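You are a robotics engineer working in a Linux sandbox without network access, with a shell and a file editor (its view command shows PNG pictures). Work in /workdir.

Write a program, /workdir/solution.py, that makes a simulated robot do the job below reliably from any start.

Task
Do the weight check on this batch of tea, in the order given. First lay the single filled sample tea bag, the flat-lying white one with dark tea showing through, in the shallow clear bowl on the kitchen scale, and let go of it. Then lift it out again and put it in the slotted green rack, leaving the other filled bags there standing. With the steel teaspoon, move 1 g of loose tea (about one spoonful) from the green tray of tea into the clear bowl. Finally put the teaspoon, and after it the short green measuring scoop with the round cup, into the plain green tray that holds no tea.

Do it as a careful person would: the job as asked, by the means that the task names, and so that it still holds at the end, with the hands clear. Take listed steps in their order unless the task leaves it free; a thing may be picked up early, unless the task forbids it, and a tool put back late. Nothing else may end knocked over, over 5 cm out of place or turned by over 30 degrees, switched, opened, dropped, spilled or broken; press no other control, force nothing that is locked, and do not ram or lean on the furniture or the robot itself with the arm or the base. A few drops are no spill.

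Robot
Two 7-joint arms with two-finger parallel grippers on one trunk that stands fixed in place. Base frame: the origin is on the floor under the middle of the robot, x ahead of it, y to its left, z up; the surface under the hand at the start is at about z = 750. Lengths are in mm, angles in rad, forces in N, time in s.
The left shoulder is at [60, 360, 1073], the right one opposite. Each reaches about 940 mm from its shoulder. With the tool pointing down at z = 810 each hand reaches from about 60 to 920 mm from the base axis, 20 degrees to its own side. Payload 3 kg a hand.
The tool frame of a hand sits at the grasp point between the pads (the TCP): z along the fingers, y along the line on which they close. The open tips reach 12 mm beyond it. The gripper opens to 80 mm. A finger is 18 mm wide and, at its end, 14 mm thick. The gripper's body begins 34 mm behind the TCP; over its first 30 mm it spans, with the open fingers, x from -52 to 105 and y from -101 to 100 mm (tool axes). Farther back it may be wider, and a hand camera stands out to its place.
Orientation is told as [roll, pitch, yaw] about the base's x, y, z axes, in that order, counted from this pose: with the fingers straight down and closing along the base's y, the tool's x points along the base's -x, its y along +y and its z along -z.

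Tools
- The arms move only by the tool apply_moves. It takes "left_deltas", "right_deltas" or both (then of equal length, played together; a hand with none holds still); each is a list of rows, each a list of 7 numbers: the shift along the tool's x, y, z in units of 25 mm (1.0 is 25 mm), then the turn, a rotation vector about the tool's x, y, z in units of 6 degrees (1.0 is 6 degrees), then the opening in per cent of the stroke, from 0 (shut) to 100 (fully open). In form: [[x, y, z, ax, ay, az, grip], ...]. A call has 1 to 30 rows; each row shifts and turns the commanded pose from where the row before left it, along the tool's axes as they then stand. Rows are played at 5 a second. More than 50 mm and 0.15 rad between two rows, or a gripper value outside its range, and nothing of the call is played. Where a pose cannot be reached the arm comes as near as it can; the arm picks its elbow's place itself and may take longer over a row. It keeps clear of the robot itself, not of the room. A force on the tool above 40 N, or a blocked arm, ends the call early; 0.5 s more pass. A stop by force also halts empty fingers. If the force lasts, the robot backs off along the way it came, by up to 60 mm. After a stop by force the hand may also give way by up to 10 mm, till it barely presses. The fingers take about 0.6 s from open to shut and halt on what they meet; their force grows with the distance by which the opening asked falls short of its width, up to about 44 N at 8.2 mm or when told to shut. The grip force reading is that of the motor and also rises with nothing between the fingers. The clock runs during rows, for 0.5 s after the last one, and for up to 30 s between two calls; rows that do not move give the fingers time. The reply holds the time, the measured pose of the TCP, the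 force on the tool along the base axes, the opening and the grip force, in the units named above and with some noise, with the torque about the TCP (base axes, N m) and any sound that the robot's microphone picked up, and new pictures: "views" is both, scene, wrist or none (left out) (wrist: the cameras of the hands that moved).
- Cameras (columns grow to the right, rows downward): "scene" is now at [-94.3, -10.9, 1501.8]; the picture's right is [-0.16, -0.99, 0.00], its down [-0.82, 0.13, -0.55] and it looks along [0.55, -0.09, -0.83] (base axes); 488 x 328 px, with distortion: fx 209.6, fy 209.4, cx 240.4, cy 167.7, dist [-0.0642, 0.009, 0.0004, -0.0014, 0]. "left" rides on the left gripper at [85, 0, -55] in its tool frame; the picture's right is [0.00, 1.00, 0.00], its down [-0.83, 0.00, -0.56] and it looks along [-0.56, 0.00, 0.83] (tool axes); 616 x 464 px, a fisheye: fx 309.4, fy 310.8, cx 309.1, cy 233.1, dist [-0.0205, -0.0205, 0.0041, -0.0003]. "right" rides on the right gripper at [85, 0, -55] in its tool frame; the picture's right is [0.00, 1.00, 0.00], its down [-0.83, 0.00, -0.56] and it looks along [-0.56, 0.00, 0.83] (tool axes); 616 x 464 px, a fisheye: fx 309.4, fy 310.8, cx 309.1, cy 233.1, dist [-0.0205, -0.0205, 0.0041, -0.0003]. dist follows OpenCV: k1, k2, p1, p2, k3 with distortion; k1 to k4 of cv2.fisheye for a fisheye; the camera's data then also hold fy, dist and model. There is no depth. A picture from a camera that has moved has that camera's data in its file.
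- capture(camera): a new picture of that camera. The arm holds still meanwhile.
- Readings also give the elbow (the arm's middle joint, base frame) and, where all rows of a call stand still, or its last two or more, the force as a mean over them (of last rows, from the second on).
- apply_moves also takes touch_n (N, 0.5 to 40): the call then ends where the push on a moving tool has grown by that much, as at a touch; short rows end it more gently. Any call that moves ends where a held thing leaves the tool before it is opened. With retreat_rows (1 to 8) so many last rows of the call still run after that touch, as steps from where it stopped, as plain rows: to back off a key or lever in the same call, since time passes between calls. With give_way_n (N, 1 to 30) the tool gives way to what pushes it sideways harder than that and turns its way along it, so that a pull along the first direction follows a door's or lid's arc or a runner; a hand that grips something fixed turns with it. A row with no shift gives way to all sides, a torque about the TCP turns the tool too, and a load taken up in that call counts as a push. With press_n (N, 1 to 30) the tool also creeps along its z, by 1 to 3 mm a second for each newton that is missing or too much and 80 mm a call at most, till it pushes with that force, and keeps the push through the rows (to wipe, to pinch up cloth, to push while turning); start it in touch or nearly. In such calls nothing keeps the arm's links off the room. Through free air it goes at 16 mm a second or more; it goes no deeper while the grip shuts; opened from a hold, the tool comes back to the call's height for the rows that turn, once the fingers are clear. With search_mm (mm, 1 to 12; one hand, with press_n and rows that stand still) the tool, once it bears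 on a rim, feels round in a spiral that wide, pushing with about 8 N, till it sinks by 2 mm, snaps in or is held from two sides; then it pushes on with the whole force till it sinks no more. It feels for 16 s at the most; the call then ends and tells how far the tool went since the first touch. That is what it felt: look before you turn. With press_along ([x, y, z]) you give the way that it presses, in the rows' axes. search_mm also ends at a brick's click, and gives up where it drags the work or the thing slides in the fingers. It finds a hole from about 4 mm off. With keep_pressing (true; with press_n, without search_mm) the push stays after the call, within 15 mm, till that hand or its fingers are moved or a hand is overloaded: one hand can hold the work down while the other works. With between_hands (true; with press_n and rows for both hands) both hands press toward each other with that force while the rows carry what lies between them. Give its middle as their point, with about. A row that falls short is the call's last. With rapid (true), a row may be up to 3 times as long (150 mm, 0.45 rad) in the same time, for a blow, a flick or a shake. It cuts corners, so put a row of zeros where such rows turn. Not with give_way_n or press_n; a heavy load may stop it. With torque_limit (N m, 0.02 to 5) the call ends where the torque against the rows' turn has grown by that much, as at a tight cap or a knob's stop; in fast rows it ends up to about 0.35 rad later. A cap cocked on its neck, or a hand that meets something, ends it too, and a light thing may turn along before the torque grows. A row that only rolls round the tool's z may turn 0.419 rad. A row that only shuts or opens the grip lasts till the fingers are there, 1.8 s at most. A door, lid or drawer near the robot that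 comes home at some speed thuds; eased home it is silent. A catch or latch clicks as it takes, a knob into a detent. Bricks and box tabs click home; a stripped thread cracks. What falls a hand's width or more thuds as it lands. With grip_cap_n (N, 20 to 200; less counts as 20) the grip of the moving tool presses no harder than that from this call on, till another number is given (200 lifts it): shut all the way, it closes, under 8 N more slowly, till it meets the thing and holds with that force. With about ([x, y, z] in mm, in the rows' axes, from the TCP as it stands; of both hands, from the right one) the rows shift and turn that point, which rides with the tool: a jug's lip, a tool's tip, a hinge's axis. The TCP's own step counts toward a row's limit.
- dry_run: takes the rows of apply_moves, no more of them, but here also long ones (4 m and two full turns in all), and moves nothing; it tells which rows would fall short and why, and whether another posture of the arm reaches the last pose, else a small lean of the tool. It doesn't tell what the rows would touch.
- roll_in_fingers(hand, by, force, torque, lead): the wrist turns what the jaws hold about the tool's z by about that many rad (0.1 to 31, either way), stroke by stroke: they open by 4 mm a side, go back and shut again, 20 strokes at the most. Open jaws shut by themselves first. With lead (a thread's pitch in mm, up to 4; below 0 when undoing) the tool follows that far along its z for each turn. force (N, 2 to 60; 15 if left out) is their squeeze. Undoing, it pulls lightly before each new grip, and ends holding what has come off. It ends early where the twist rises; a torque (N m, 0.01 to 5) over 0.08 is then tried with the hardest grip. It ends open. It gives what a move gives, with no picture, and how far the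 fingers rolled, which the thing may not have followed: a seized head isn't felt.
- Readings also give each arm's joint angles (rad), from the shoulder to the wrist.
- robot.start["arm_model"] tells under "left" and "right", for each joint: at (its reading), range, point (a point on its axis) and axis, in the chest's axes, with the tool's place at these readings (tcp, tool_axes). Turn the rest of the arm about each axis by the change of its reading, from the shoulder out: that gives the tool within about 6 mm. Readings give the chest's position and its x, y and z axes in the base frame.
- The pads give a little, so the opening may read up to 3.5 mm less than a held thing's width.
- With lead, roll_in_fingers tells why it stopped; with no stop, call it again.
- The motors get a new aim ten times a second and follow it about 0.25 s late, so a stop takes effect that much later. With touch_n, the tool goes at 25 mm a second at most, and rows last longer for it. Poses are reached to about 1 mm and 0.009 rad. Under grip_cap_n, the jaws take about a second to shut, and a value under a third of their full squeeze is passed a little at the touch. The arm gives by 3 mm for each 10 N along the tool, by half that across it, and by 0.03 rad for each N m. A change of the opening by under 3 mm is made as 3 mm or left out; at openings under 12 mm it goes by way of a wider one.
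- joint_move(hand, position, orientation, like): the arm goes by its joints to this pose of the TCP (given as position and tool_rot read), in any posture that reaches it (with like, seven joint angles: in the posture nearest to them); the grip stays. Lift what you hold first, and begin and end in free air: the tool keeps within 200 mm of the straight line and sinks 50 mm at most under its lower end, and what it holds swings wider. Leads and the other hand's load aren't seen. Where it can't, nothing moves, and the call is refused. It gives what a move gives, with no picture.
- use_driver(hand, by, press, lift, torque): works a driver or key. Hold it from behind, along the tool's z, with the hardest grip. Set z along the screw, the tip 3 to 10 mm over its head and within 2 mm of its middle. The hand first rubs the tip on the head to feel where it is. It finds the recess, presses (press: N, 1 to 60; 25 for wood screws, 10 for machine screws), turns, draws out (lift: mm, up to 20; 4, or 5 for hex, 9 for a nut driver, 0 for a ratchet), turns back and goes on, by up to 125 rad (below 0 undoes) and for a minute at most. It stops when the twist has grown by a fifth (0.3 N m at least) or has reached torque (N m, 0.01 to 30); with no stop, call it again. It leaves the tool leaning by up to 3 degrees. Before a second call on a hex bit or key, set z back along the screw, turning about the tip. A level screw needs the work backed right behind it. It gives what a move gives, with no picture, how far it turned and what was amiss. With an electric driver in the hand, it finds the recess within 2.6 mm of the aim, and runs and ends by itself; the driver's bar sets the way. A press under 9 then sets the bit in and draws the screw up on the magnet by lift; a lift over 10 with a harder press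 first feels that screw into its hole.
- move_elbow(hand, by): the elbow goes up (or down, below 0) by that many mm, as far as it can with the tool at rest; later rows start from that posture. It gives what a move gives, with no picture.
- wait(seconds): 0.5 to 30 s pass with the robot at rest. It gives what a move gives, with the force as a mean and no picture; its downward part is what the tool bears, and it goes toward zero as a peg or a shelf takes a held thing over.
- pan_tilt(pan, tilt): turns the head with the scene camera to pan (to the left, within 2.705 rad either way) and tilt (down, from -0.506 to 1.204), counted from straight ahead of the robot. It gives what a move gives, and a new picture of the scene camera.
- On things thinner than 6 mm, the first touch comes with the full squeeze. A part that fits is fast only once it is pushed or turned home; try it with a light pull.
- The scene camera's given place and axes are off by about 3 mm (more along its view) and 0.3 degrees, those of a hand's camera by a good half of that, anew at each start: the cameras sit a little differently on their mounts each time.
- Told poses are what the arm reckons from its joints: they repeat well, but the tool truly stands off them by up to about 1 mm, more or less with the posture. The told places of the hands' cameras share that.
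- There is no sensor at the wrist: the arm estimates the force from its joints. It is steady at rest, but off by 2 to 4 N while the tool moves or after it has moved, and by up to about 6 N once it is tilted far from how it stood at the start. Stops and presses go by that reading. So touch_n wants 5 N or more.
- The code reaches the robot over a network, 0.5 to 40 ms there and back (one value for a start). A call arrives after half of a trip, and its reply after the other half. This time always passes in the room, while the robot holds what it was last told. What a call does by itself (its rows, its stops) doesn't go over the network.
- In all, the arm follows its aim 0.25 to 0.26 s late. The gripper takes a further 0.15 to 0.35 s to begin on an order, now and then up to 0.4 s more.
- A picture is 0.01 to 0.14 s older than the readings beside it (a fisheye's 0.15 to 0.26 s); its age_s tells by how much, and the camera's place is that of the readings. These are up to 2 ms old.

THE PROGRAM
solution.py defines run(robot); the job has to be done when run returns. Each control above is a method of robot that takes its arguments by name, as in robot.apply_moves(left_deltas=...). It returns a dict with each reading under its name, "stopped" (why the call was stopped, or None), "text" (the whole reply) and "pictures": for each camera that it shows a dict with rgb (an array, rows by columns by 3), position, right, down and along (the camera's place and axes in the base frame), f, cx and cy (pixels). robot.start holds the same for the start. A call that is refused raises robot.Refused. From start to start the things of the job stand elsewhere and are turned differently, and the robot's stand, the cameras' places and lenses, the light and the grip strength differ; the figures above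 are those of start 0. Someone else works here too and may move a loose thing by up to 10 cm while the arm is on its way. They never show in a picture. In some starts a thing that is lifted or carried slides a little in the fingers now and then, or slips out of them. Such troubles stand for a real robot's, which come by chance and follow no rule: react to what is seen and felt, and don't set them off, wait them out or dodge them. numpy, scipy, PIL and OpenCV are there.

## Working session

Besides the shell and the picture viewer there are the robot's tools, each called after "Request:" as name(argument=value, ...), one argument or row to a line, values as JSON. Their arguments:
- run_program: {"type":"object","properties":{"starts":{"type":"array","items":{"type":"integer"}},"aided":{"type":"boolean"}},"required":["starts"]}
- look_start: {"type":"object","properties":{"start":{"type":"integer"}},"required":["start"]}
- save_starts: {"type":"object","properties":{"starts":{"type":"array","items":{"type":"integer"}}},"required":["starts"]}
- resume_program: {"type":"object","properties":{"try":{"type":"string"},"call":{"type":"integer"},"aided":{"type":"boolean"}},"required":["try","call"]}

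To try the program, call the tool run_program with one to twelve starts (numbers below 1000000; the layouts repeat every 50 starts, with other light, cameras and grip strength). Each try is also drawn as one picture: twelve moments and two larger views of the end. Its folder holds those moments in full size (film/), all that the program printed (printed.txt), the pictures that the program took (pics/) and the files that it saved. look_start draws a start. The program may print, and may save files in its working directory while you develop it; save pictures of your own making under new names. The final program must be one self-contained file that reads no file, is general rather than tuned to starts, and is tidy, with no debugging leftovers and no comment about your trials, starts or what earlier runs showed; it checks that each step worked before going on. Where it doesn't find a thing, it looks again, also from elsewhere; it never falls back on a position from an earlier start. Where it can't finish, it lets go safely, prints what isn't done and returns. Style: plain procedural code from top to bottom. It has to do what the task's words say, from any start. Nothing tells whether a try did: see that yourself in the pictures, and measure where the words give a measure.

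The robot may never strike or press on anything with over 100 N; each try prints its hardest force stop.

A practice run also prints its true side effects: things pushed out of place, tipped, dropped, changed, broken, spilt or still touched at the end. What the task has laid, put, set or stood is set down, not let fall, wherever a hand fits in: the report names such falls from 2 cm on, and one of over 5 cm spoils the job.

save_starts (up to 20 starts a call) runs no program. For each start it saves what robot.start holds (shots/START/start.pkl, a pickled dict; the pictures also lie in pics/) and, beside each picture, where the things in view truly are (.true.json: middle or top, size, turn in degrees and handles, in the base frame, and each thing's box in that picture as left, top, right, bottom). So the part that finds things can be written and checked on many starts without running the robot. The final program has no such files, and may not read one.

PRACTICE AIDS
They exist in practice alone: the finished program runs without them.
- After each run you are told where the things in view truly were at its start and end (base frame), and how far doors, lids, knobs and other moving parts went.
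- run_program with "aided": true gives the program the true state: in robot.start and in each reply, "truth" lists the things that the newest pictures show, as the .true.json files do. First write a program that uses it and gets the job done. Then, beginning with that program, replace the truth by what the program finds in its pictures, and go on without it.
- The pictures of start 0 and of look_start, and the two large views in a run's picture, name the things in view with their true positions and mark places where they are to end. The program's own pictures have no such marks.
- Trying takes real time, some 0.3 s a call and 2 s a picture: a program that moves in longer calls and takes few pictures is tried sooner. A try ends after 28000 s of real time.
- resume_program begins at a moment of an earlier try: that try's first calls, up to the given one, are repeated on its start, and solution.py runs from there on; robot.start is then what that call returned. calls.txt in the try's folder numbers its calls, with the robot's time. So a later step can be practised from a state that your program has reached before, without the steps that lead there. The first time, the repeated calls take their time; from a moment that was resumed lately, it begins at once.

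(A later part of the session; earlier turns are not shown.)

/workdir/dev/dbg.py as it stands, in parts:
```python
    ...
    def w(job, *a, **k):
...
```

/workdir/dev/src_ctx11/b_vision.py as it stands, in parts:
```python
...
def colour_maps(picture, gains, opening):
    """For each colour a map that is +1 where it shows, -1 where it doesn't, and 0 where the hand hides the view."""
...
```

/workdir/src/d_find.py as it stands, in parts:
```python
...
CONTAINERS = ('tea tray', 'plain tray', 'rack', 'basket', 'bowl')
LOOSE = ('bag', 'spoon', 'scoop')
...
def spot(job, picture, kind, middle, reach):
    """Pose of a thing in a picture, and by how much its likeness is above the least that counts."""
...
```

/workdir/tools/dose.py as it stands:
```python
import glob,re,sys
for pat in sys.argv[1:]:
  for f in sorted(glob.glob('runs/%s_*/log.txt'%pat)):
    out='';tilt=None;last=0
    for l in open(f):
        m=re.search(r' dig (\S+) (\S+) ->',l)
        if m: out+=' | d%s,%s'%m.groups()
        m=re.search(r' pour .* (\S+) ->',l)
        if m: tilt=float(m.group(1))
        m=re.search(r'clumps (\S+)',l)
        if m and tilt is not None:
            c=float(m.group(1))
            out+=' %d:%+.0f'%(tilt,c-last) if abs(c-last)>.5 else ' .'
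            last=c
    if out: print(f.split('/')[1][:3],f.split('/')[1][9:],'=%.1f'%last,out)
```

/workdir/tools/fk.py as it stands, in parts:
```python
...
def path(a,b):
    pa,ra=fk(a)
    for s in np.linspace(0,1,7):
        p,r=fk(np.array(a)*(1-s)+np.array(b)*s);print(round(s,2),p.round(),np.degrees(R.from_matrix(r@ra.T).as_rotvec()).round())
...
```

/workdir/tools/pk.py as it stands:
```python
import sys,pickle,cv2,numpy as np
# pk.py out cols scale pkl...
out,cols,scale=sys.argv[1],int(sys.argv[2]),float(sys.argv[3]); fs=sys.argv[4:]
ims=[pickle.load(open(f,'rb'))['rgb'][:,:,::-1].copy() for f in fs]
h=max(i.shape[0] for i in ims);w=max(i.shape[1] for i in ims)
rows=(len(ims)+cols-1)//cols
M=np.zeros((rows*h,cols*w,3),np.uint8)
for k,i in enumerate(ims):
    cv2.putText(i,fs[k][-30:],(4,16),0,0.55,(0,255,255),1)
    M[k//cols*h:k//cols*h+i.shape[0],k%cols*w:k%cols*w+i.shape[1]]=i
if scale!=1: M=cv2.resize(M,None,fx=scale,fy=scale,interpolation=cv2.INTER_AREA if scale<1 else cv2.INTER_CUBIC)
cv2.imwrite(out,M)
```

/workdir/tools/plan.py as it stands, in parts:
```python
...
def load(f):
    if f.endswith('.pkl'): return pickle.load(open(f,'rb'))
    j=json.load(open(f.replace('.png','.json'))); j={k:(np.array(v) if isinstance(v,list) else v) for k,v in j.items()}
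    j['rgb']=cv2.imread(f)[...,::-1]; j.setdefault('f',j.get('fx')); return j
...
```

Request:
run_program(
  starts=[351,371,374,277,350,352,353,364,372,375],
  aided=true,
)

```text
start 351: the program ran to its end; ended at 358 s after 224 calls; force stops 0; side effects: none; picture: runs/078_start351/film.png
truly, at the start (base frame, mm): sample tea bag middle [590.0, 117.0, 757.0], turned -90.0 degrees; weighing bowl middle [729.0, -264.0, 801.0], turned -90.0 degrees; slotted rack middle [801.0, 315.0, 781.0], turned -90.0 degrees; teaspoon middle [552.0, -93.0, 757.0], turned -29.0 degrees; tea tray middle [802.0, -80.0, 780.0], turned -89.0 degrees; bright green tray middle [791.0, 86.0, 780.0], turned -87.0 degrees; measuring scoop middle [542.0, -210.0, 763.0], turned -22.0 degrees; tare button middle [639.0, -251.0, 772.0], slid to -0.0 (shut 0.0, open 2.0); power button middle [645.0, -231.0, 772.0], slid to -0.0 (shut 0.0, open 2.0); kitchen scale middle [706.0, -258.0, 766.0], turned -105.0 degrees; filled tea bag middle [703.0, 223.0, 825.0], turned -89.0 degrees; empty tea bag middle [677.0, -407.0, 758.0]; empty tea bag middle [687.0, -416.0, 757.0]; filled tea bag middle [723.0, 223.0, 825.0], turned -90.0 degrees; filled tea bag middle [710.0, 299.0, 825.0], turned -89.0 degrees; empty tea bag middle [766.0, -416.0, 797.0]
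truly, at the end (base frame, mm): sample tea bag middle [634.0, 254.0, 781.0]; weighing bowl middle [729.0, -264.0, 801.0], turned -90.0 degrees; slotted rack middle [801.0, 315.0, 781.0], turned -90.0 degrees; teaspoon middle [759.0, 60.0, 761.0], turned 3.0 degrees; tea tray middle [802.0, -80.0, 780.0], turned -89.0 degrees; bright green tray middle [791.0, 86.0, 780.0], turned -87.0 degrees; measuring scoop middle [724.0, 91.0, 767.0], turned 40.0 degrees; tare button middle [639.0, -251.0, 772.0], slid to -0.0 (shut 0.0, open 2.0); empty tea bag middle [676.0, -402.0, 756.0]; empty tea bag middle [677.0, -407.0, 758.0]; kitchen scale middle [706.0, -258.0, 766.0], turned -105.0 degrees; empty tea bag middle [687.0, -416.0, 757.0]; pink basket middle [747.0, -413.0, 786.0], turned -91.0 degrees; empty tea bag middle [766.0, -416.0, 797.0]; bag bundle middle [795.0, -414.0, 798.0], turned -91.0 degrees; filled tea bag middle [717.0, 374.0, 826.0], turned -89.0 degrees
truly, parts that move: tare button slides from 0 (shut) to 2 (open) mm: -0 at the start, -0 to -0 on the way, -0 at the end; power button slides from 0 (shut) to 2 (open) mm: -0 at the start, -0 to -0 on the way, -0 at the end
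tea in the bowl: about 1.01 g
done

start 371: the program ran to its end; ended at 485 s after 291 calls; force stops 0; side effects: none; picture: runs/078_start371/film.png
truly, at the start (base frame, mm): sample tea bag middle [590.0, 117.0, 757.0], turned -90.0 degrees; weighing bowl middle [729.0, -264.0, 801.0], turned -90.0 degrees; slotted rack middle [801.0, 315.0, 781.0], turned -90.0 degrees; teaspoon middle [548.0, -79.0, 757.0], turned -121.0 degrees; tea tray middle [802.0, -80.0, 780.0], turned -89.0 degrees; bright green tray middle [791.0, 86.0, 780.0], turned -87.0 degrees; measuring scoop middle [549.0, -200.0, 763.0], turned -1.0 degrees; filled tea bag middle [703.0, 223.0, 825.0], turned -89.0 degrees; tare button middle [639.0, -251.0, 772.0], slid to -0.0 (shut 0.0, open 2.0); filled tea bag middle [723.0, 223.0, 825.0], turned -90.0 degrees; empty tea bag middle [766.0, -416.0, 797.0]; power button middle [645.0, -231.0, 772.0], slid to -0.0 (shut 0.0, open 2.0); empty tea bag middle [677.0, -407.0, 758.0]; empty tea bag middle [676.0, -402.0, 756.0]; empty tea bag middle [667.0, -408.0, 754.0]; empty tea bag middle [676.0, -413.0, 755.0]
truly, at the end (base frame, mm): sample tea bag middle [635.0, 258.0, 781.0]; weighing bowl middle [729.0, -264.0, 801.0], turned -90.0 degrees; slotted rack middle [801.0, 315.0, 781.0], turned -90.0 degrees; teaspoon middle [749.0, 56.0, 761.0], turned 2.0 degrees; tea tray middle [802.0, -80.0, 780.0], turned -89.0 degrees; bright green tray middle [791.0, 86.0, 780.0], turned -87.0 degrees; measuring scoop middle [724.0, 92.0, 767.0], turned 38.0 degrees; tare button middle [639.0, -251.0, 772.0], slid to -0.0 (shut 0.0, open 2.0); empty tea bag middle [676.0, -402.0, 756.0]; empty tea bag middle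 [677.0, -407.0, 758.0]; kitchen scale middle [706.0, -258.0, 766.0], turned -105.0 degrees; empty tea bag middle [687.0, -416.0, 757.0]; pink basket middle [747.0, -413.0, 786.0], turned -91.0 degrees; empty tea bag middle [766.0, -416.0, 797.0]; bag bundle middle [795.0, -414.0, 798.0], turned -91.0 degrees; filled tea bag middle [717.0, 374.0, 826.0], turned -89.0 degrees
truly, parts that move: tare button slides from 0 (shut) to 2 (open) mm: -0 at the start, -0 to -0 on the way, -0 at the end; power button slides from 0 (shut) to 2 (open) mm: -0 at the start, -0 to -0 on the way, -0 at the end
tea in the bowl: about 0.96 g
done

start 374: the program ran to its end; ended at 530 s after 336 calls; force stops 0; side effects: none; picture: runs/078_start374/film.png
truly, at the start (base frame, mm): sample tea bag middle [540.0, 67.0, 757.0], turned -90.0 degrees; weighing bowl middle [679.0, -314.0, 801.0], turned -90.0 degrees; slotted rack middle [751.0, 265.0, 781.0], turned -90.0 degrees; teaspoon middle [527.0, -57.0, 757.0], turned -74.0 degrees; tea tray middle [752.0, -130.0, 780.0], turned -88.0 degrees; bright green tray middle [741.0, 36.0, 780.0], turned -87.0 degrees; measuring scoop middle [492.0, -514.0, 763.0], turned -104.0 degrees; tare button middle [589.0, -301.0, 772.0], slid to -0.0 (shut 0.0, open 2.0); power button middle [595.0, -281.0, 772.0], slid to -0.0 (shut 0.0, open 2.0); kitchen scale middle [656.0, -308.0, 766.0], turned -105.0 degrees; empty tea bag middle [627.0, -456.0, 758.0]; empty tea bag middle [626.0, -452.0, 756.0]; empty tea bag middle [617.0, -458.0, 754.0]; empty tea bag middle [716.0, -465.0, 797.0]; empty tea bag middle [626.0, -463.0, 755.0]; filled tea bag middle [673.0, 174.0, 825.0], turned -90.0 degrees
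truly, at the end (base frame, mm): sample tea bag middle [590.0, 216.0, 781.0]; weighing bowl middle [679.0, -314.0, 801.0], turned -90.0 degrees; slotted rack middle [751.0, 266.0, 781.0], turned -90.0 degrees; teaspoon middle [768.0, 11.0, 761.0], turned 3.0 degrees; tea tray middle [752.0, -130.0, 780.0], turned -88.0 degrees; bright green tray middle [741.0, 36.0, 780.0], turned -87.0 degrees; measuring scoop middle [657.0, 22.0, 767.0], turned -87.0 degrees; tare button middle [589.0, -301.0, 772.0], slid to -0.0 (shut 0.0, open 2.0); power button middle [595.0, -281.0, 772.0], slid to -0.0 (shut 0.0, open 2.0); kitchen scale middle [656.0, -308.0, 766.0], turned -105.0 degrees; empty tea bag middle [626.0, -452.0, 756.0]; empty tea bag middle [627.0, -456.0, 758.0]; empty tea bag middle [637.0, -466.0, 757.0]; pink basket middle [697.0, -462.0, 786.0], turned -91.0 degrees; empty tea bag middle [716.0, -465.0, 797.0]; bag bundle middle [745.0, -464.0, 798.0], turned -91.0 degrees
truly, parts that move: tare button slides from 0 (shut) to 2 (open) mm: -0 at the start, -0 to -0 on the way, -0 at the end; power button slides from 0 (shut) to 2 (open) mm: -0 at the start, -0 to -0 on the way, -0 at the end
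dose_tea: stopped in row 4 (right hand): the held thing left the tool; the commanded pose is now the measured one
tea in the bowl: about 0.93 g
done

start 277: the program ran to its end; ended at 584 s after 372 calls; force stops 0; side effects: none; picture: runs/078_start277/film.png
truly, at the start (base frame, mm): sample tea bag middle [540.0, 67.0, 757.0], turned -90.0 degrees; weighing bowl middle [679.0, -314.0, 801.0], turned -90.0 degrees; slotted rack middle [751.0, 265.0, 781.0], turned -90.0 degrees; teaspoon middle [500.0, -68.0, 757.0], turned 137.0 degrees; tea tray middle [880.0, -219.0, 780.0], turned 0.0 degrees; bright green tray middle [741.0, 36.0, 780.0], turned -87.0 degrees; measuring scoop middle [475.0, -311.0, 763.0], turned 5.0 degrees; tare button middle [589.0, -301.0, 772.0], slid to -0.0 (shut 0.0, open 2.0); power button middle [595.0, -281.0, 772.0], slid to -0.0 (shut 0.0, open 2.0); filled tea bag middle [653.0, 173.0, 825.0], turned -89.0 degrees; filled tea bag middle [673.0, 174.0, 825.0], turned -90.0 degrees; filled tea bag middle [690.0, 173.0, 824.0], turned -89.0 degrees; kitchen scale middle [656.0, -308.0, 766.0], turned -105.0 degrees; filled tea bag middle [707.0, 172.0, 826.0], turned -90.0 degrees; filled tea bag middle [660.0, 250.0, 825.0], turned -89.0 degrees; filled tea bag middle [677.0, 249.0, 826.0], turned -91.0 degrees
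truly, at the end (base frame, mm): sample tea bag middle [590.0, 217.0, 781.0]; weighing bowl middle [679.0, -314.0, 801.0], turned -90.0 degrees; slotted rack middle [751.0, 266.0, 781.0], turned -90.0 degrees; teaspoon middle [769.0, 10.0, 761.0], turned 2.0 degrees; tea tray middle [880.0, -219.0, 780.0], turned 0.0 degrees; bright green tray middle [741.0, 36.0, 780.0], turned -87.0 degrees; measuring scoop middle [666.0, 47.0, 767.0], turned 65.0 degrees; tare button middle [589.0, -301.0, 772.0], slid to -0.0 (shut 0.0, open 2.0); power button middle [595.0, -281.0, 772.0], slid to -0.0 (shut 0.0, open 2.0); kitchen scale middle [656.0, -308.0, 766.0], turned -105.0 degrees; empty tea bag middle [626.0, -452.0, 756.0]; empty tea bag middle [627.0, -456.0, 758.0]; empty tea bag middle [637.0, -466.0, 757.0]; pink basket middle [697.0, -462.0, 786.0], turned -91.0 degrees; empty tea bag middle [716.0, -465.0, 797.0]; bag bundle middle [745.0, -464.0, 798.0], turned -91.0 degrees
truly, parts that move: tare button slides from 0 (shut) to 2 (open) mm: -0 at the start, -0 to -0 on the way, -0 at the end; power button slides from 0 (shut) to 2 (open) mm: -0 at the start, -0 to -0 on the way, -0 at the end
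tea in the bowl: about 1.33 g
stow_spoon: stopped in row 4 (right hand): the held thing left the tool; the commanded pose is now the measured one
done

start 350: the program ran to its end; ended at 332 s after 210 calls; force stops 0; side effects: none; picture: runs/078_start350/film.png
truly, at the start (base frame, mm): sample tea bag middle [540.0, 117.0, 757.0], turned -90.0 degrees; weighing bowl middle [679.0, -264.0, 801.0], turned -90.0 degrees; slotted rack middle [751.0, 315.0, 781.0], turned -90.0 degrees; teaspoon middle [469.0, -115.0, 757.0], turned -93.0 degrees; tea tray middle [752.0, -80.0, 780.0], turned -89.0 degrees; bright green tray middle [741.0, 86.0, 780.0], turned -87.0 degrees; measuring scoop middle [484.0, -247.0, 763.0], turned 167.0 degrees; filled tea bag middle [653.0, 223.0, 825.0], turned -89.0 degrees; filled tea bag middle [673.0, 223.0, 825.0], turned -90.0 degrees; filled tea bag middle [690.0, 223.0, 824.0], turned -89.0 degrees; filled tea bag middle [707.0, 222.0, 826.0], turned -90.0 degrees; filled tea bag middle [660.0, 299.0, 825.0], turned -89.0 degrees; filled tea bag middle [677.0, 298.0, 826.0], turned -91.0 degrees; filled tea bag middle [728.0, 223.0, 825.0], turned -91.0 degrees; filled tea bag middle [698.0, 299.0, 824.0], turned -89.0 degrees; filled tea bag middle [715.0, 297.0, 825.0], turned -89.0 degrees
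truly, at the end (base frame, mm): sample tea bag middle [581.0, 272.0, 781.0]; weighing bowl middle [679.0, -265.0, 801.0], turned -90.0 degrees; slotted rack middle [751.0, 315.0, 781.0], turned -90.0 degrees; teaspoon middle [780.0, 85.0, 761.0], turned 9.0 degrees; tea tray middle [752.0, -80.0, 780.0], turned -89.0 degrees; bright green tray middle [741.0, 86.0, 780.0], turned -87.0 degrees; measuring scoop middle [658.0, 74.0, 767.0], turned -132.0 degrees; tare button middle [589.0, -251.0, 772.0], slid to -0.0 (shut 0.0, open 2.0); power button middle [595.0, -231.0, 772.0], slid to -0.0 (shut 0.0, open 2.0); kitchen scale middle [656.0, -258.0, 766.0], turned -105.0 degrees; empty tea bag middle [626.0, -402.0, 756.0]; empty tea bag middle [627.0, -407.0, 758.0]; empty tea bag middle [637.0, -416.0, 757.0]; pink basket middle [697.0, -413.0, 786.0], turned -91.0 degrees; empty tea bag middle [716.0, -416.0, 797.0]; bag bundle middle [745.0, -414.0, 798.0], turned -91.0 degrees
truly, parts that move: tare button slides from 0 (shut) to 2 (open) mm: -0 at the start, -0 to -0 on the way, -0 at the end; power button slides from 0 (shut) to 2 (open) mm: -0 at the start, -0 to -0 on the way, -0 at the end
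tea in the bowl: about 0.90 g
done

start 352: the program ran to its end; ended at 444 s after 268 calls; force stops 0; side effects: none; picture: runs/078_start352/film.png
truly, at the start (base frame, mm): sample tea bag middle [590.0, 67.0, 757.0], turned -90.0 degrees; weighing bowl middle [729.0, -314.0, 801.0], turned -90.0 degrees; slotted rack middle [801.0, 265.0, 781.0], turned -90.0 degrees; teaspoon middle [551.0, -95.0, 757.0], turned 163.0 degrees; tea tray middle [802.0, -130.0, 780.0], turned -89.0 degrees; bright green tray middle [791.0, 36.0, 780.0], turned -87.0 degrees; measuring scoop middle [526.0, -337.0, 763.0], turned 128.0 degrees; filled tea bag middle [703.0, 173.0, 825.0], turned -89.0 degrees; filled tea bag middle [710.0, 249.0, 825.0], turned -89.0 degrees; filled tea bag middle [723.0, 173.0, 825.0], turned -90.0 degrees; filled tea bag middle [727.0, 248.0, 826.0], turned -91.0 degrees; filled tea bag middle [740.0, 173.0, 824.0], turned -89.0 degrees; tare button middle [639.0, -301.0, 772.0], slid to -0.0 (shut 0.0, open 2.0); power button middle [645.0, -281.0, 772.0], slid to -0.0 (shut 0.0, open 2.0); filled tea bag middle [748.0, 249.0, 824.0], turned -89.0 degrees; filled tea bag middle [757.0, 172.0, 826.0], turned -90.0 degrees
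truly, at the end (base frame, mm): sample tea bag middle [638.0, 201.0, 782.0]; weighing bowl middle [729.0, -314.0, 801.0], turned -90.0 degrees; slotted rack middle [801.0, 265.0, 781.0], turned -90.0 degrees; teaspoon middle [780.0, 8.0, 761.0], turned 3.0 degrees; tea tray middle [802.0, -130.0, 780.0], turned -89.0 degrees; bright green tray middle [791.0, 36.0, 780.0], turned -87.0 degrees; measuring scoop middle [710.0, 24.0, 767.0], turned -123.0 degrees; tare button middle [639.0, -301.0, 772.0], slid to -0.0 (shut 0.0, open 2.0); power button middle [645.0, -281.0, 772.0], slid to -0.0 (shut 0.0, open 2.0); kitchen scale middle [706.0, -308.0, 766.0], turned -105.0 degrees; empty tea bag middle [677.0, -457.0, 758.0]; empty tea bag middle [687.0, -466.0, 757.0]; pink basket middle [747.0, -463.0, 786.0], turned -91.0 degrees; empty tea bag middle [766.0, -466.0, 797.0]; bag bundle middle [795.0, -464.0, 798.0], turned -91.0 degrees
truly, parts that move: tare button slides from 0 (shut) to 2 (open) mm: -0 at the start, -0 to -0 on the way, -0 at the end; power button slides from 0 (shut) to 2 (open) mm: -0 at the start, -0 to -0 on the way, -0 at the end
tea in the bowl: about 0.94 g
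done

start 353: the program ran to its end; ended at 995 s after 504 calls; force stops 0; side effects: none; picture: runs/078_start353/film.png
truly, at the start (base frame, mm): sample tea bag middle [490.0, 67.0, 757.0], turned -90.0 degrees; weighing bowl middle [629.0, -314.0, 801.0], turned -90.0 degrees; slotted rack middle [701.0, 265.0, 781.0], turned -90.0 degrees; teaspoon middle [432.0, -69.0, 757.0], turned 101.0 degrees; tea tray middle [702.0, -130.0, 780.0], turned -89.0 degrees; bright green tray middle [691.0, 36.0, 780.0], turned -87.0 degrees; measuring scoop middle [460.0, -320.0, 763.0], turned 92.0 degrees; filled tea bag middle [603.0, 173.0, 825.0], turned -89.0 degrees; filled tea bag middle [623.0, 173.0, 825.0], turned -90.0 degrees; filled tea bag middle [640.0, 173.0, 824.0], turned -89.0 degrees; filled tea bag middle [610.0, 249.0, 825.0], turned -89.0 degrees; filled tea bag middle [627.0, 249.0, 826.0], turned -91.0 degrees; tare button middle [539.0, -301.0, 772.0], slid to -0.0 (shut 0.0, open 2.0); filled tea bag middle [657.0, 172.0, 826.0], turned -90.0 degrees; power button middle [545.0, -281.0, 772.0], slid to -0.0 (shut 0.0, open 2.0); kitchen scale middle [606.0, -308.0, 766.0], turned -105.0 degrees
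truly, at the end (base frame, mm): sample tea bag middle [490.0, 67.0, 757.0], turned -90.0 degrees; weighing bowl middle [629.0, -314.0, 801.0], turned -90.0 degrees; slotted rack middle [701.0, 265.0, 781.0], turned -90.0 degrees; teaspoon middle [432.0, -69.0, 757.0], turned 101.0 degrees; tea tray middle [702.0, -130.0, 780.0], turned -89.0 degrees; bright green tray middle [691.0, 36.0, 780.0], turned -87.0 degrees; measuring scoop middle [460.0, -320.0, 763.0], turned 92.0 degrees; tare button middle [539.0, -301.0, 772.0], slid to -0.0 (shut 0.0, open 2.0); power button middle [545.0, -281.0, 772.0], slid to -0.0 (shut 0.0, open 2.0); kitchen scale middle [606.0, -308.0, 766.0], turned -105.0 degrees; empty tea bag middle [576.0, -452.0, 756.0]; empty tea bag middle [577.0, -457.0, 758.0]; empty tea bag middle [587.0, -466.0, 757.0]; empty tea bag middle [666.0, -466.0, 797.0]; pink basket middle [647.0, -463.0, 786.0], turned -91.0 degrees; bag bundle middle [695.0, -464.0, 798.0], turned -91.0 degrees
truly, parts that move: tare button slides from 0 (shut) to 2 (open) mm: -0 at the start, -0 to -0 on the way, -0 at the end; power button slides from 0 (shut) to 2 (open) mm: -0 at the start, -0 to -0 on the way, -0 at the end
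take_stock: the rack and the basket cannot be found
take_stock: the basket cannot be found
take_stock: the rack and the basket cannot be found
take_stock: the rack and the basket cannot be found
take_stock: the rack and the basket cannot be found
take_stock: the rack and the basket cannot be found
take_stock: the basket cannot be found
take_stock: the rack and the basket cannot be found
take_stock: the rack and the basket cannot be found
take_stock: the basket cannot be found
take_stock: the rack and the basket cannot be found
take_stock: the rack and the basket cannot be found
not done: find the things; lay the sample bag in the bowl; put the sample bag in the rack; spoon 1 g of tea into the bowl; put the teaspoon in the plain tray; put the scoop in the plain tray

start 364: the program ran to its end; ended at 781 s after 468 calls; force stops 0; side effects: none; picture: runs/078_start364/film.png
truly, at the start (base frame, mm): sample tea bag middle [490.0, 117.0, 757.0], turned -90.0 degrees; weighing bowl middle [629.0, -264.0, 801.0], turned -90.0 degrees; slotted rack middle [701.0, 315.0, 781.0], turned -90.0 degrees; teaspoon middle [450.0, -13.0, 757.0], turned 143.0 degrees; tea tray middle [702.0, -80.0, 780.0], turned -89.0 degrees; bright green tray middle [691.0, 86.0, 780.0], turned -87.0 degrees; measuring scoop middle [446.0, -210.0, 763.0], turned 175.0 degrees; filled tea bag middle [603.0, 223.0, 825.0], turned -89.0 degrees; filled tea bag middle [623.0, 223.0, 825.0], turned -90.0 degrees; filled tea bag middle [640.0, 223.0, 824.0], turned -89.0 degrees; filled tea bag middle [657.0, 222.0, 826.0], turned -90.0 degrees; filled tea bag middle [678.0, 223.0, 825.0], turned -91.0 degrees; filled tea bag middle [695.0, 223.0, 825.0], turned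 -90.0 degrees; filled tea bag middle [717.0, 223.0, 824.0], turned -91.0 degrees; filled tea bag middle [610.0, 299.0, 825.0], turned -89.0 degrees; filled tea bag middle [627.0, 299.0, 826.0], turned -91.0 degrees
truly, at the end (base frame, mm): sample tea bag middle [542.0, 267.0, 782.0]; weighing bowl middle [630.0, -262.0, 801.0], turned -91.0 degrees; slotted rack middle [701.0, 315.0, 781.0], turned -90.0 degrees; teaspoon middle [719.0, 62.0, 761.0], turned 3.0 degrees; tea tray middle [702.0, -80.0, 780.0], turned -89.0 degrees; bright green tray middle [691.0, 86.0, 780.0], turned -87.0 degrees; measuring scoop middle [609.0, 74.0, 767.0], turned -123.0 degrees; tare button middle [539.0, -251.0, 772.0], slid to -0.0 (shut 0.0, open 2.0); power button middle [545.0, -231.0, 772.0], slid to -0.0 (shut 0.0, open 2.0); kitchen scale middle [606.0, -258.0, 766.0], turned -105.0 degrees; empty tea bag middle [576.0, -402.0, 756.0]; empty tea bag middle [577.0, -407.0, 758.0]; empty tea bag middle [587.0, -416.0, 757.0]; empty tea bag middle [666.0, -416.0, 797.0]; pink basket middle [647.0, -413.0, 786.0], turned -91.0 degrees; bag bundle middle [695.0, -414.0, 798.0], turned -91.0 degrees
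truly, parts that move: power button slides from 0 (shut) to 2 (open) mm: -0 at the start, -0 to -0 on the way, -0 at the end; tare button slides from 0 (shut) to 2 (open) mm: -0 at the start, -0 to -0 on the way, -0 at the end
dose_tea: stopped in row 6 (right hand): the held thing left the tool; the commanded pose is now the measured one
tea in the bowl: about 1.04 g
done

start 372: the program ran to its end; ended at 523 s after 316 calls; force stops 0; side effects: none; picture: runs/078_start372/film.png
truly, at the start (base frame, mm): sample tea bag middle [490.0, 17.0, 757.0], turned -90.0 degrees; weighing bowl middle [629.0, -364.0, 801.0], turned -90.0 degrees; slotted rack middle [701.0, 215.0, 781.0], turned -90.0 degrees; teaspoon middle [468.0, -137.0, 757.0], turned 175.0 degrees; tea tray middle [702.0, -180.0, 780.0], turned -88.0 degrees; bright green tray middle [691.0, -14.0, 780.0], turned -87.0 degrees; measuring scoop middle [423.0, -308.0, 763.0], turned -71.0 degrees; filled tea bag middle [603.0, 123.0, 825.0], turned -89.0 degrees; filled tea bag middle [623.0, 124.0, 825.0], turned -90.0 degrees; filled tea bag middle [640.0, 123.0, 824.0], turned -89.0 degrees; filled tea bag middle [610.0, 200.0, 825.0], turned -89.0 degrees; filled tea bag middle [657.0, 122.0, 826.0], turned -90.0 degrees; filled tea bag middle [627.0, 199.0, 826.0], turned -91.0 degrees; filled tea bag middle [647.0, 199.0, 824.0], turned -89.0 degrees; filled tea bag middle [678.0, 123.0, 825.0], turned -91.0 degrees; filled tea bag middle [665.0, 197.0, 825.0], turned -89.0 degrees
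truly, at the end (base frame, mm): sample tea bag middle [549.0, 168.0, 781.0]; weighing bowl middle [630.0, -364.0, 801.0], turned -90.0 degrees; slotted rack middle [701.0, 216.0, 781.0], turned -90.0 degrees; teaspoon middle [721.0, -38.0, 761.0], turned 3.0 degrees; tea tray middle [702.0, -180.0, 780.0], turned -88.0 degrees; bright green tray middle [692.0, -14.0, 780.0], turned -87.0 degrees; measuring scoop middle [608.0, -25.0, 767.0], turned -123.0 degrees; power button middle [545.0, -331.0, 772.0], slid to -0.0 (shut 0.0, open 2.0); tare button middle [539.0, -351.0, 772.0], slid to -0.0 (shut 0.0, open 2.0); kitchen scale middle [606.0, -358.0, 766.0], turned -105.0 degrees; empty tea bag middle [577.0, -506.0, 758.0]; empty tea bag middle [587.0, -516.0, 757.0]; empty tea bag middle [666.0, -515.0, 797.0]; pink basket middle [647.0, -512.0, 786.0], turned -91.0 degrees; bag bundle middle [695.0, -514.0, 798.0], turned -91.0 degrees; filled tea bag middle [617.0, 274.0, 826.0], turned -89.0 degrees
truly, parts that move: power button slides from 0 (shut) to 2 (open) mm: -0 at the start, -0 to -0 on the way, -0 at the end; tare button slides from 0 (shut) to 2 (open) mm: -0 at the start, -0 to -0 on the way, -0 at the end
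tea in the bowl: about 0.97 g
done

start 375: the program ran to its end; ended at 399 s after 252 calls; force stops 0; side effects: none; picture: runs/078_start375/film.png
truly, at the start (base frame, mm): sample tea bag middle [540.0, 117.0, 757.0], turned -90.0 degrees; weighing bowl middle [679.0, -264.0, 801.0], turned -90.0 degrees; slotted rack middle [751.0, 315.0, 781.0], turned -90.0 degrees; teaspoon middle [490.0, -44.0, 757.0], turned 119.0 degrees; tea tray middle [752.0, -80.0, 780.0], turned -88.0 degrees; bright green tray middle [741.0, 86.0, 780.0], turned -87.0 degrees; measuring scoop middle [481.0, -337.0, 763.0], turned 166.0 degrees; filled tea bag middle [653.0, 223.0, 825.0], turned -89.0 degrees; filled tea bag middle [673.0, 224.0, 825.0], turned -90.0 degrees; filled tea bag middle [690.0, 223.0, 824.0], turned -89.0 degrees; tare button middle [589.0, -251.0, 772.0], slid to -0.0 (shut 0.0, open 2.0); filled tea bag middle [707.0, 222.0, 826.0], turned -90.0 degrees; filled tea bag middle [728.0, 223.0, 825.0], turned -91.0 degrees; power button middle [595.0, -231.0, 772.0], slid to -0.0 (shut 0.0, open 2.0); filled tea bag middle [660.0, 300.0, 825.0], turned -89.0 degrees; filled tea bag middle [677.0, 299.0, 826.0], turned -91.0 degrees
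truly, at the end (base frame, mm): sample tea bag middle [581.0, 304.0, 783.0]; weighing bowl middle [672.0, -257.0, 801.0], turned -90.0 degrees; slotted rack middle [751.0, 316.0, 781.0], turned -90.0 degrees; teaspoon middle [759.0, 63.0, 761.0], turned 3.0 degrees; tea tray middle [752.0, -80.0, 780.0], turned -88.0 degrees; bright green tray middle [741.0, 86.0, 780.0], turned -87.0 degrees; measuring scoop middle [662.0, 88.0, 767.0], turned 39.0 degrees; tare button middle [589.0, -251.0, 772.0], slid to -0.0 (shut 0.0, open 2.0); power button middle [595.0, -231.0, 772.0], slid to -0.0 (shut 0.0, open 2.0); kitchen scale middle [656.0, -258.0, 766.0], turned -105.0 degrees; empty tea bag middle [626.0, -402.0, 756.0]; empty tea bag middle [627.0, -406.0, 758.0]; empty tea bag middle [637.0, -416.0, 757.0]; pink basket middle [697.0, -412.0, 786.0], turned -91.0 degrees; empty tea bag middle [716.0, -415.0, 797.0]; bag bundle middle [745.0, -414.0, 798.0], turned -91.0 degrees
truly, parts that move: tare button slides from 0 (shut) to 2 (open) mm: -0 at the start, -0 to -0 on the way, -0 at the end; power button slides from 0 (shut) to 2 (open) mm: -0 at the start, -0 to -0 on the way, -0 at the end
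tea in the bowl: about 0.93 g
done
```

```bash
cd /workdir; python3 tools/dose.py 078 | cut -c1-330; python3 tools/pk.py view/w.png 3 0.7 runs/078_start353/p00[1-6]_*.pkl; python3 - <<'E'
import pickle,glob
for d in sorted(glob.glob('runs/078_*')):
    print(d, pickle.load(open(glob.glob(d+'/p001*')[0],'rb'))['gains'].round(2))
E
```

```text
078 277 =15.8  | d0,77 26:+1 . . . 57:+2 . | d-30,82 22:+4 . . 39:+9
078 350 =10.7  | d0,77 26:+4 35:+2 39:+3 43:+3
078 351 =12.0  | d0,77 26:+2 . 43:+1 49:+3 . 56:+3 . 63:+4
078 352 =11.2  | d0,77 26:+1 . . 52:+1 58:+2 . . | d-30,82 21:+2 . 35:+1 39:+1 . 46:+1 49:+2
078 364 =12.4  | d0,77 26:+1 38:+1 44:+1 . 55:+2 59:+2 . . | d-30,70.92 . . 33:+1 . . . 47:+1 . . . . . . | d30,63.92675 19:+1 . . . . . . . . . 61:+2
078 371 =11.5  | d0,77 26:+1 . . 51:+8 55:+1 . . . | d-30,62.53 19:+1 . . . . 43:+1
078 372 =11.5  | d0,77 26:+1 38:+1 . 50:+3 . . . 64:+2 | d-30,69.00 19:+1 26:+1 . . . . . 50:+2
078 374 =11.1  | d0,77 26:+1 38:+1 44:+3 48:+1 52:+4 . . . . . | d-30,62.35219 19:+2
078 375 =11.1  | d0,77 26:+2 37:+5 . . 48:+2 . 55:+2
runs/078_start277 [0.98 1.   0.99]
runs/078_start350 [0.97 1.   1.01]
runs/078_start351 [0.98 1.   1.  ]
runs/078_start352 [0.96 1.   1.01]
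runs/078_start353 [0.98 1.   1.01]
runs/078_start364 [0.98 1.   0.99]
runs/078_start371 [0.98 1.   0.99]
runs/078_start372 [0.97 1.   1.01]
runs/078_start374 [0.95 1.   1.01]
runs/078_start375 [0.97 1.   1.  ]
```

View /workdir/view/w.png

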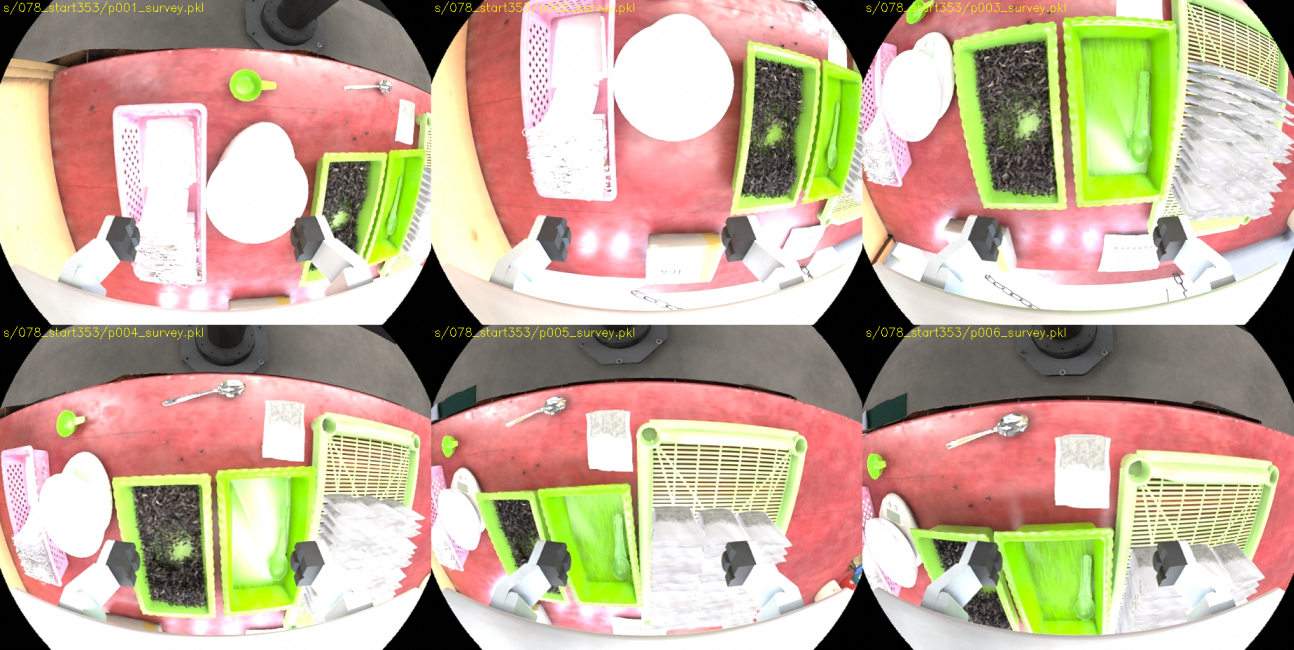

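```bash
cd /workdir; ls shots | wc -l; python3 - <<'E'
import pickle,glob,numpy as np
seen={}
for f in sorted(glob.glob('runs/*/p001_survey.pkl')):
    s=int(f.split('/')[1].split('start')[1])
    p=pickle.load(open(f,'rb')); rgb=p['rgb'].astype(float)
    if abs(p['hand'][0]-560)>5 or abs(p['hand'][1]+380)>5: continue
    seen[s]=(np.median(rgb[440:455,250:360].reshape(-1,3),0)[1], np.median(rgb[100:400,100:500,0]), (rgb[60:400,60:560].min(2)>250).mean())
print(len(seen))
L=sorted(seen.items(),key=lambda e:e[1][1])
print(' '.join('%d:%.0f/%.0f/%.2f'%(s,*v) for s,v in L[:8])); print(' '.join('%d:%.0f/%.0f/%.2f'%(s,*v) for s,v in L[-14:]))
print(np.percentile([v[1] for v in seen.values()],[5,25,50,75,95]))
E
ls runs/078_start353/pics | head -5; python3 - <<'E'
import cv2,glob,numpy as np
fs=sorted(glob.glob('/workdir/runs/078_start353/pics/000*png')); print(fs)
if fs: cv2.imwrite('/workdir/view/w.png',np.hstack([cv2.resize(cv2.imread(f),(440,330)) for f in fs]))
E
```

```text
24
142
109:77/93/0.00 1:135/98/0.00 207:111/100/0.00 67:108/102/0.00 213:104/103/0.00 71:126/103/0.00 60:114/105/0.00 204:104/105/0.00
22:114/143/0.00 372:121/143/0.00 374:116/145/0.00 18:130/146/0.00 368:152/146/0.00 103:125/147/0.00 157:120/148/0.00 168:132/148/0.00 72:161/149/0.00 277:144/149/0.00 118:124/151/0.00 65:139/153/0.00 56:137/159/0.01 353:254/253/0.26
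[105.05 113.25 120.   131.   147.95]
000_left.json
000_left.png
000_right.json
000_right.png
000_scene.json
['/workdir/runs/078_start353/pics/000_left.png', '/workdir/runs/078_start353/pics/000_right.png', '/workdir/runs/078_start353/pics/000_scene.png']
```

Request:
save_starts(
  starts=[353,400,401,402,403,404,405,406,407,408,409,410,411,412,413,414,415,416,417,419],
)

```text
shots/353: start.pkl, pics/000_scene.true.json, pics/000_right.true.json, pics/000_left.true.json
shots/400: start.pkl, pics/000_scene.true.json, pics/000_right.true.json, pics/000_left.true.json
shots/401: start.pkl, pics/000_scene.true.json, pics/000_right.true.json, pics/000_left.true.json
shots/402: start.pkl, pics/000_scene.true.json, pics/000_right.true.json, pics/000_left.true.json
shots/403: start.pkl, pics/000_scene.true.json, pics/000_right.true.json, pics/000_left.true.json
shots/404: start.pkl, pics/000_scene.true.json, pics/000_right.true.json, pics/000_left.true.json
shots/405: start.pkl, pics/000_scene.true.json, pics/000_right.true.json, pics/000_left.true.json
shots/406: start.pkl, pics/000_scene.true.json, pics/000_right.true.json, pics/000_left.true.json
shots/407: start.pkl, pics/000_scene.true.json, pics/000_right.true.json, pics/000_left.true.json
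shots/408: start.pkl, pics/000_scene.true.json, pics/000_right.true.json, pics/000_left.true.json
shots/409: start.pkl, pics/000_scene.true.json, pics/000_right.true.json, pics/000_left.true.json
shots/410: start.pkl, pics/000_scene.true.json, pics/000_right.true.json, pics/000_left.true.json
shots/411: start.pkl, pics/000_scene.true.json, pics/000_right.true.json, pics/000_left.true.json
shots/412: start.pkl, pics/000_scene.true.json, pics/000_right.true.json, pics/000_left.true.json
shots/413: start.pkl, pics/000_scene.true.json, pics/000_right.true.json, pics/000_left.true.json
shots/414: start.pkl, pics/000_scene.true.json, pics/000_right.true.json, pics/000_left.true.json
shots/415: start.pkl, pics/000_scene.true.json, pics/000_right.true.json, pics/000_left.true.json
shots/416: start.pkl, pics/000_scene.true.json, pics/000_right.true.json, pics/000_left.true.json
shots/417: start.pkl, pics/000_scene.true.json, pics/000_right.true.json, pics/000_left.true.json
shots/419: start.pkl, pics/000_scene.true.json, pics/000_right.true.json, pics/000_left.true.json
```

```bash
cd /workdir; python3 - <<'E'
import pickle,glob,numpy as np,cv2
T=[]
for s in [353,3]+list(range(400,418))+[419]:
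    try: p=pickle.load(open('shots/%d/start.pkl'%s,'rb'))['pictures']
    except Exception as e: print(s,e); continue
    print(s,[int(p[c]['rgb'][100:300,150:450].mean()) for c in ('right','left','scene')],end='; ')
    if s in(353,3): T.append(np.hstack([cv2.resize(p[c]['rgb'],(440,330)) for c in ('right','left','scene')]))
cv2.imwrite('view/w.png',np.vstack(T)[...,::-1])
print(p['right'].keys())
E
cat runs/078_start353/pics/000_right.json | head -40 | tr -d '\n ' | cut -c1-700
```

```text
353 [184, 101, 92]; 3 [123, 84, 86]; 400 [111, 120, 101]; 401 [113, 84, 73]; 402 [83, 83, 105]; 403 [109, 127, 98]; 404 [69, 79, 86]; 405 [95, 75, 90]; 406 [117, 106, 89]; 407 [114, 93, 66]; 408 [94, 124, 96]; 409 [134, 110, 89]; 410 [133, 113, 88]; 411 [120, 129, 96]; 412 [83, 84, 83]; 413 [104, 109, 85]; 414 [114, 89, 71]; 415 [104, 101, 87]; 416 [104, 107, 88]; 417 [119, 112, 85]; 419 [103, 94, 93]; dict_keys(['position', 'right', 'down', 'along', 'f', 'cx', 'cy', 'fy', 'dist', 'model', 'age_s', 'rgb'])
{"position":[510.9,-314.0,1144.5],"right":[-0.0017,1.0,-0.0022],"down":[0.8269,0.0026,0.5624],"along":[0.5624,-0.0008,-0.8269],"f":309.4,"cx":309.1,"cy":233.1,"fy":310.8,"dist":[-0.0205,-0.0205,0.0041,-0.0003],"model":"fisheye","age_s":0.173}
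```

View /workdir/view/w.png

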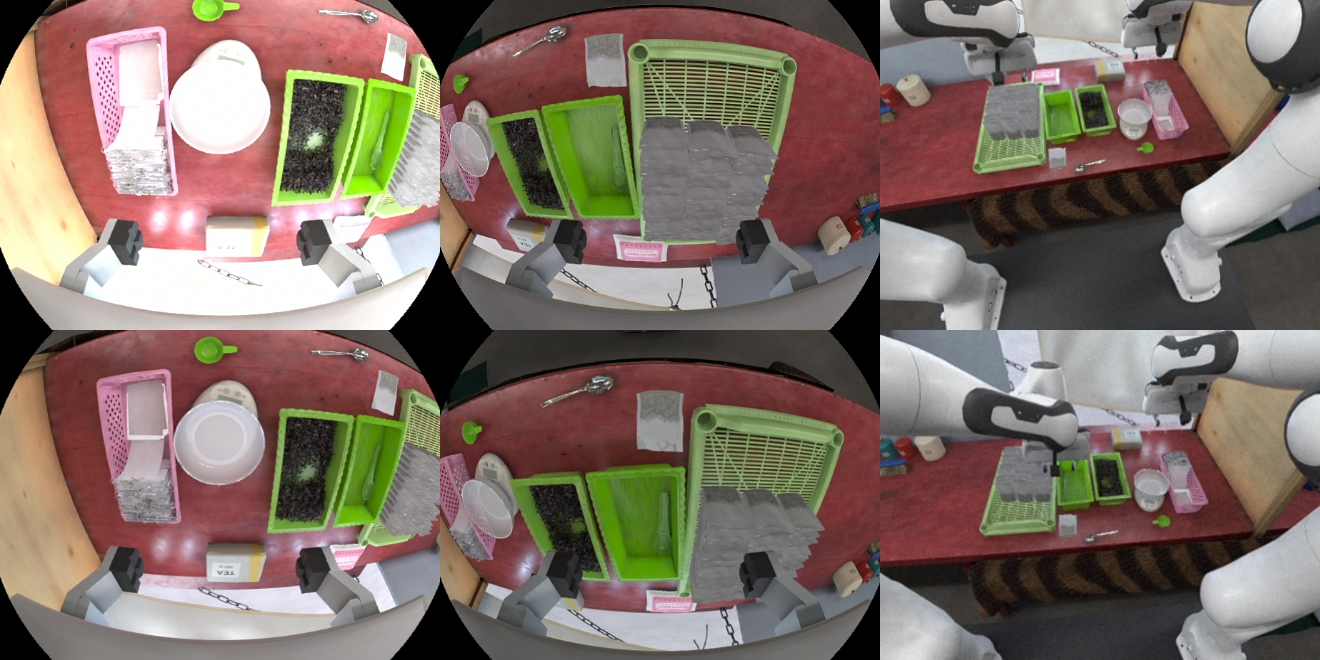

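```bash
cd /workdir; python3 - <<'E'
import pickle,glob,numpy as np,cv2
for d in ('078_start353','078_start352','078_start372'):
    o=[]
    for f in sorted(glob.glob('runs/%s/p0*.pkl'%d))[:30]:
        p=pickle.load(open(f,'rb')); rgb=p['rgb'].astype(float)
        red=(rgb[...,0]>1.4*rgb[...,1])&(rgb[...,0]>40)&(rgb[...,2]<1.2*rgb[...,1])
        o.append('%.0f/%.0f'%(np.median(rgb[red][:,1]),rgb[100:300,150:450].mean()))
    print(d,' '.join(o))
for s in (353,3,404,409):
    rgb=pickle.load(open('shots/%d/start.pkl'%s,'rb'))['pictures']['right']['rgb'].astype(float)
    red=(rgb[...,0]>1.4*rgb[...,1])&(rgb[...,0]>40)&(rgb[...,2]<1.2*rgb[...,1]); print(s,np.median(rgb[red],0))
E
cat tools/ev.py | head -50
```

```text
078_start353 120/209 120/217 118/148 127/174 121/189 119/169 120/175 120/140 116/152 98/150 101/215 114/158 118/151 100/191 113/208 115/144 126/173 120/188 110/159 113/168 114/135 115/151 102/157 100/213 112/155 127/161 110/201 112/207 119/148 119/165
078_start352 58/85 59/135 70/95 66/88 63/86 67/157 68/153 67/147 58/97 49/87 43/142 66/142 66/138 63/120 70/147 71/148 70/159 49/107 57/112 59/116 65/101 66/146 64/76 64/90 59/80 62/86 58/93 64/89 59/76 61/80
078_start372 70/135 77/135 73/97 74/108 65/115 81/190 77/185 70/161 67/106 66/111 57/173 81/177 88/188 65/118 76/164 77/168 78/179 67/115 67/123 72/132 76/102 79/179 74/84 69/95 68/94 72/105 74/101 66/90 59/88 60/97
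353 [193. 103. 105.]
3 [129.  67.  69.]
404 [90. 44. 45.]
409 [129.  66.  67.]
# ev.py kind glob... : evaluate spot on saved pictures with truth
import sys,pickle,glob,numpy as np
from multiprocessing import Pool
exec(''.join(open(f).read() for f in sorted(glob.glob('src/[a-f]_*.py'))))
np.set_printoptions(precision=1,suppress=True,linewidth=200)
NAME={'tea tray':'tea tray','plain tray':'bright green tray','rack':'slotted rack','basket':'pink basket','bowl':'weighing bowl','bag':'sample tea bag','spoon':'teaspoon','scoop':'measuring scoop'}
def truepose(tr,k):
    for t in tr or []:
        if t['name']==NAME[k]:
            c=np.array([*t['centre'],t.get('yaw',0)],float)
            if k in('tea tray','plain tray','rack','basket','bowl'): c[3]+=90
            if k=='bag': c[3]-=90
            if k=='rack': c[0]-=163
            if k=='scoop': c[:3]=placed(c,[-11.7,0,0])
            return c
kind=sys.argv[1]
def one(f):
    p=pickle.load(open(f,'rb')); 
    if 'things' not in p: return None
    p['maps']=colour_maps(p,p.get('gains',np.ones(3)),p['last']['right_opening'])
    job=SimpleNamespace(things=p['things'])
    t=truepose(p['truth'],kind)
    pose,s=spot(job,p,kind,p['position']+[40,0,0],260)
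    ok=t is not None and np.hypot(*(pose-t)[:2])<15
    return f,ok,s,(np.array([*(pose-t)[:2],wrap(pose[3]-t[3])]) if ok else pose),t
if __name__=='__main__':
    fs=[f for g in sys.argv[2:] for f in sorted(glob.glob(g))]
    R=[r for r in Pool(8).map(one,fs) if r]
    good=[r for r in R if r[1]]; bad=[r for r in R if not r[1]]
    print(len(good),'true; lowest:')
    for r in sorted(good,key=lambda r:r[2])[:12]: print('  ',r[0],'%.2f'%r[2],r[3],r[4])
    print('largest errors')
    for r in sorted([r for r in good if r[2]>-0.1],key=lambda r:-np.hypot(*r[3][:2])-abs(r[3][2])/3)[:5]: print('  ',r[0],'%.2f'%r[2],r[3],r[4])
    print(len(bad),'false; highest:')
    for r in sorted(bad,key=lambda r:-r[2])[:8]: print('  ',r[0],'%.2f'%r[2],r[3],r[4])
```

```bash
cd /workdir; python3 - <<'E'
import glob,numpy as np,cv2
seen={}
for f in sorted(glob.glob('runs/*/pics/000_*.png'))+sorted(glob.glob('shots/*/pics/000_*.png')):
    d=f.split('/')[1]; s=int(d.split('start')[-1]); cam=f.split('_')[-1][:-4]
    if (s,cam) in seen: continue
    rgb=cv2.imread(f)[...,::-1].astype(float)
    red=(rgb[...,0]>1.4*rgb[...,1])&(rgb[...,0]>25)&(np.abs(rgb[...,2]/(rgb[...,1]+1)-1)<.25)
    if red.sum()>2000: seen[s,cam]=np.median(rgb[red][:,1])
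for cam in ('right','left','scene'):
    L=sorted((v,s) for (s,c),v in seen.items() if c==cam)
    print(cam,len(L),'median',L[len(L)//2][0],' '.join('%d:%.0f'%(s,v) for v,s in L[:7]),'...',' '.join('%d:%.0f'%(s,v) for v,s in L[-7:]))
E
python3 - <<'E'
import sys,glob,pickle; sys.path.insert(0,'/workdir')
exec(''.join(open(f).read() for f in sorted(glob.glob('/workdir/src/[a-f]_*.py'))))
np.set_printoptions(precision=0,suppress=True,linewidth=200)
job=SimpleNamespace(things={})
P=[pickle.load(open(f,'rb')) for f in sorted(glob.glob('/workdir/runs/078_start353/p0*.pkl'))[:5]]
for p in P: p['maps']=colour_maps(p,p['gains'],80)
for k in CONTAINERS+LOOSE:
    r=[spot(job,p,k,p['position']+[40,0,0],260) for p in P]; b=max(r,key=lambda e:e[1]); print(k,b[0],' '.join('%.2f'%x[1] for x in r))
E
```

```text
right 168 median 60.0 67:41 60:45 404:45 159:46 156:48 59:49 115:49 ... 152:72 250:72 168:73 18:74 277:74 56:76 353:104
left 168 median 62.0 72:42 158:45 70:46 205:47 65:49 69:50 22:52 ... 0:76 150:76 101:77 27:80 60:80 315:80 59:81
scene 168 median 55.0 57:40 216:40 115:43 407:46 14:47 117:47 109:48 ... 105:65 203:65 127:66 62:68 0:73 213:74 315:74
tea tray [ 701. -133.  750.    1.] -0.41 -0.27 0.02 -0.26 -0.28
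plain tray [691.  34. 750.   3.] -0.31 -0.25 0.11 -0.18 -0.07
rack [ 705. -141.  750.  -88.] -0.30 -0.09 -0.03 -0.26 -0.25
basket [ 661. -474.  750.   -0.] -0.10 -0.17 -0.17 -0.14 -0.14
bowl [ 629. -316.  750.    0.] 0.07 0.21 -0.08 -0.12 -0.25
bag [ 490.   65.  750. -180.] -0.14 -0.11 -0.16 0.30 0.30
spoon [432. -72. 750. 102.] -0.03 0.02 0.02 0.22 0.27
scoop [ 460. -336.  750.   91.] 0.08 -0.05 -0.07 -0.10 -0.22
```

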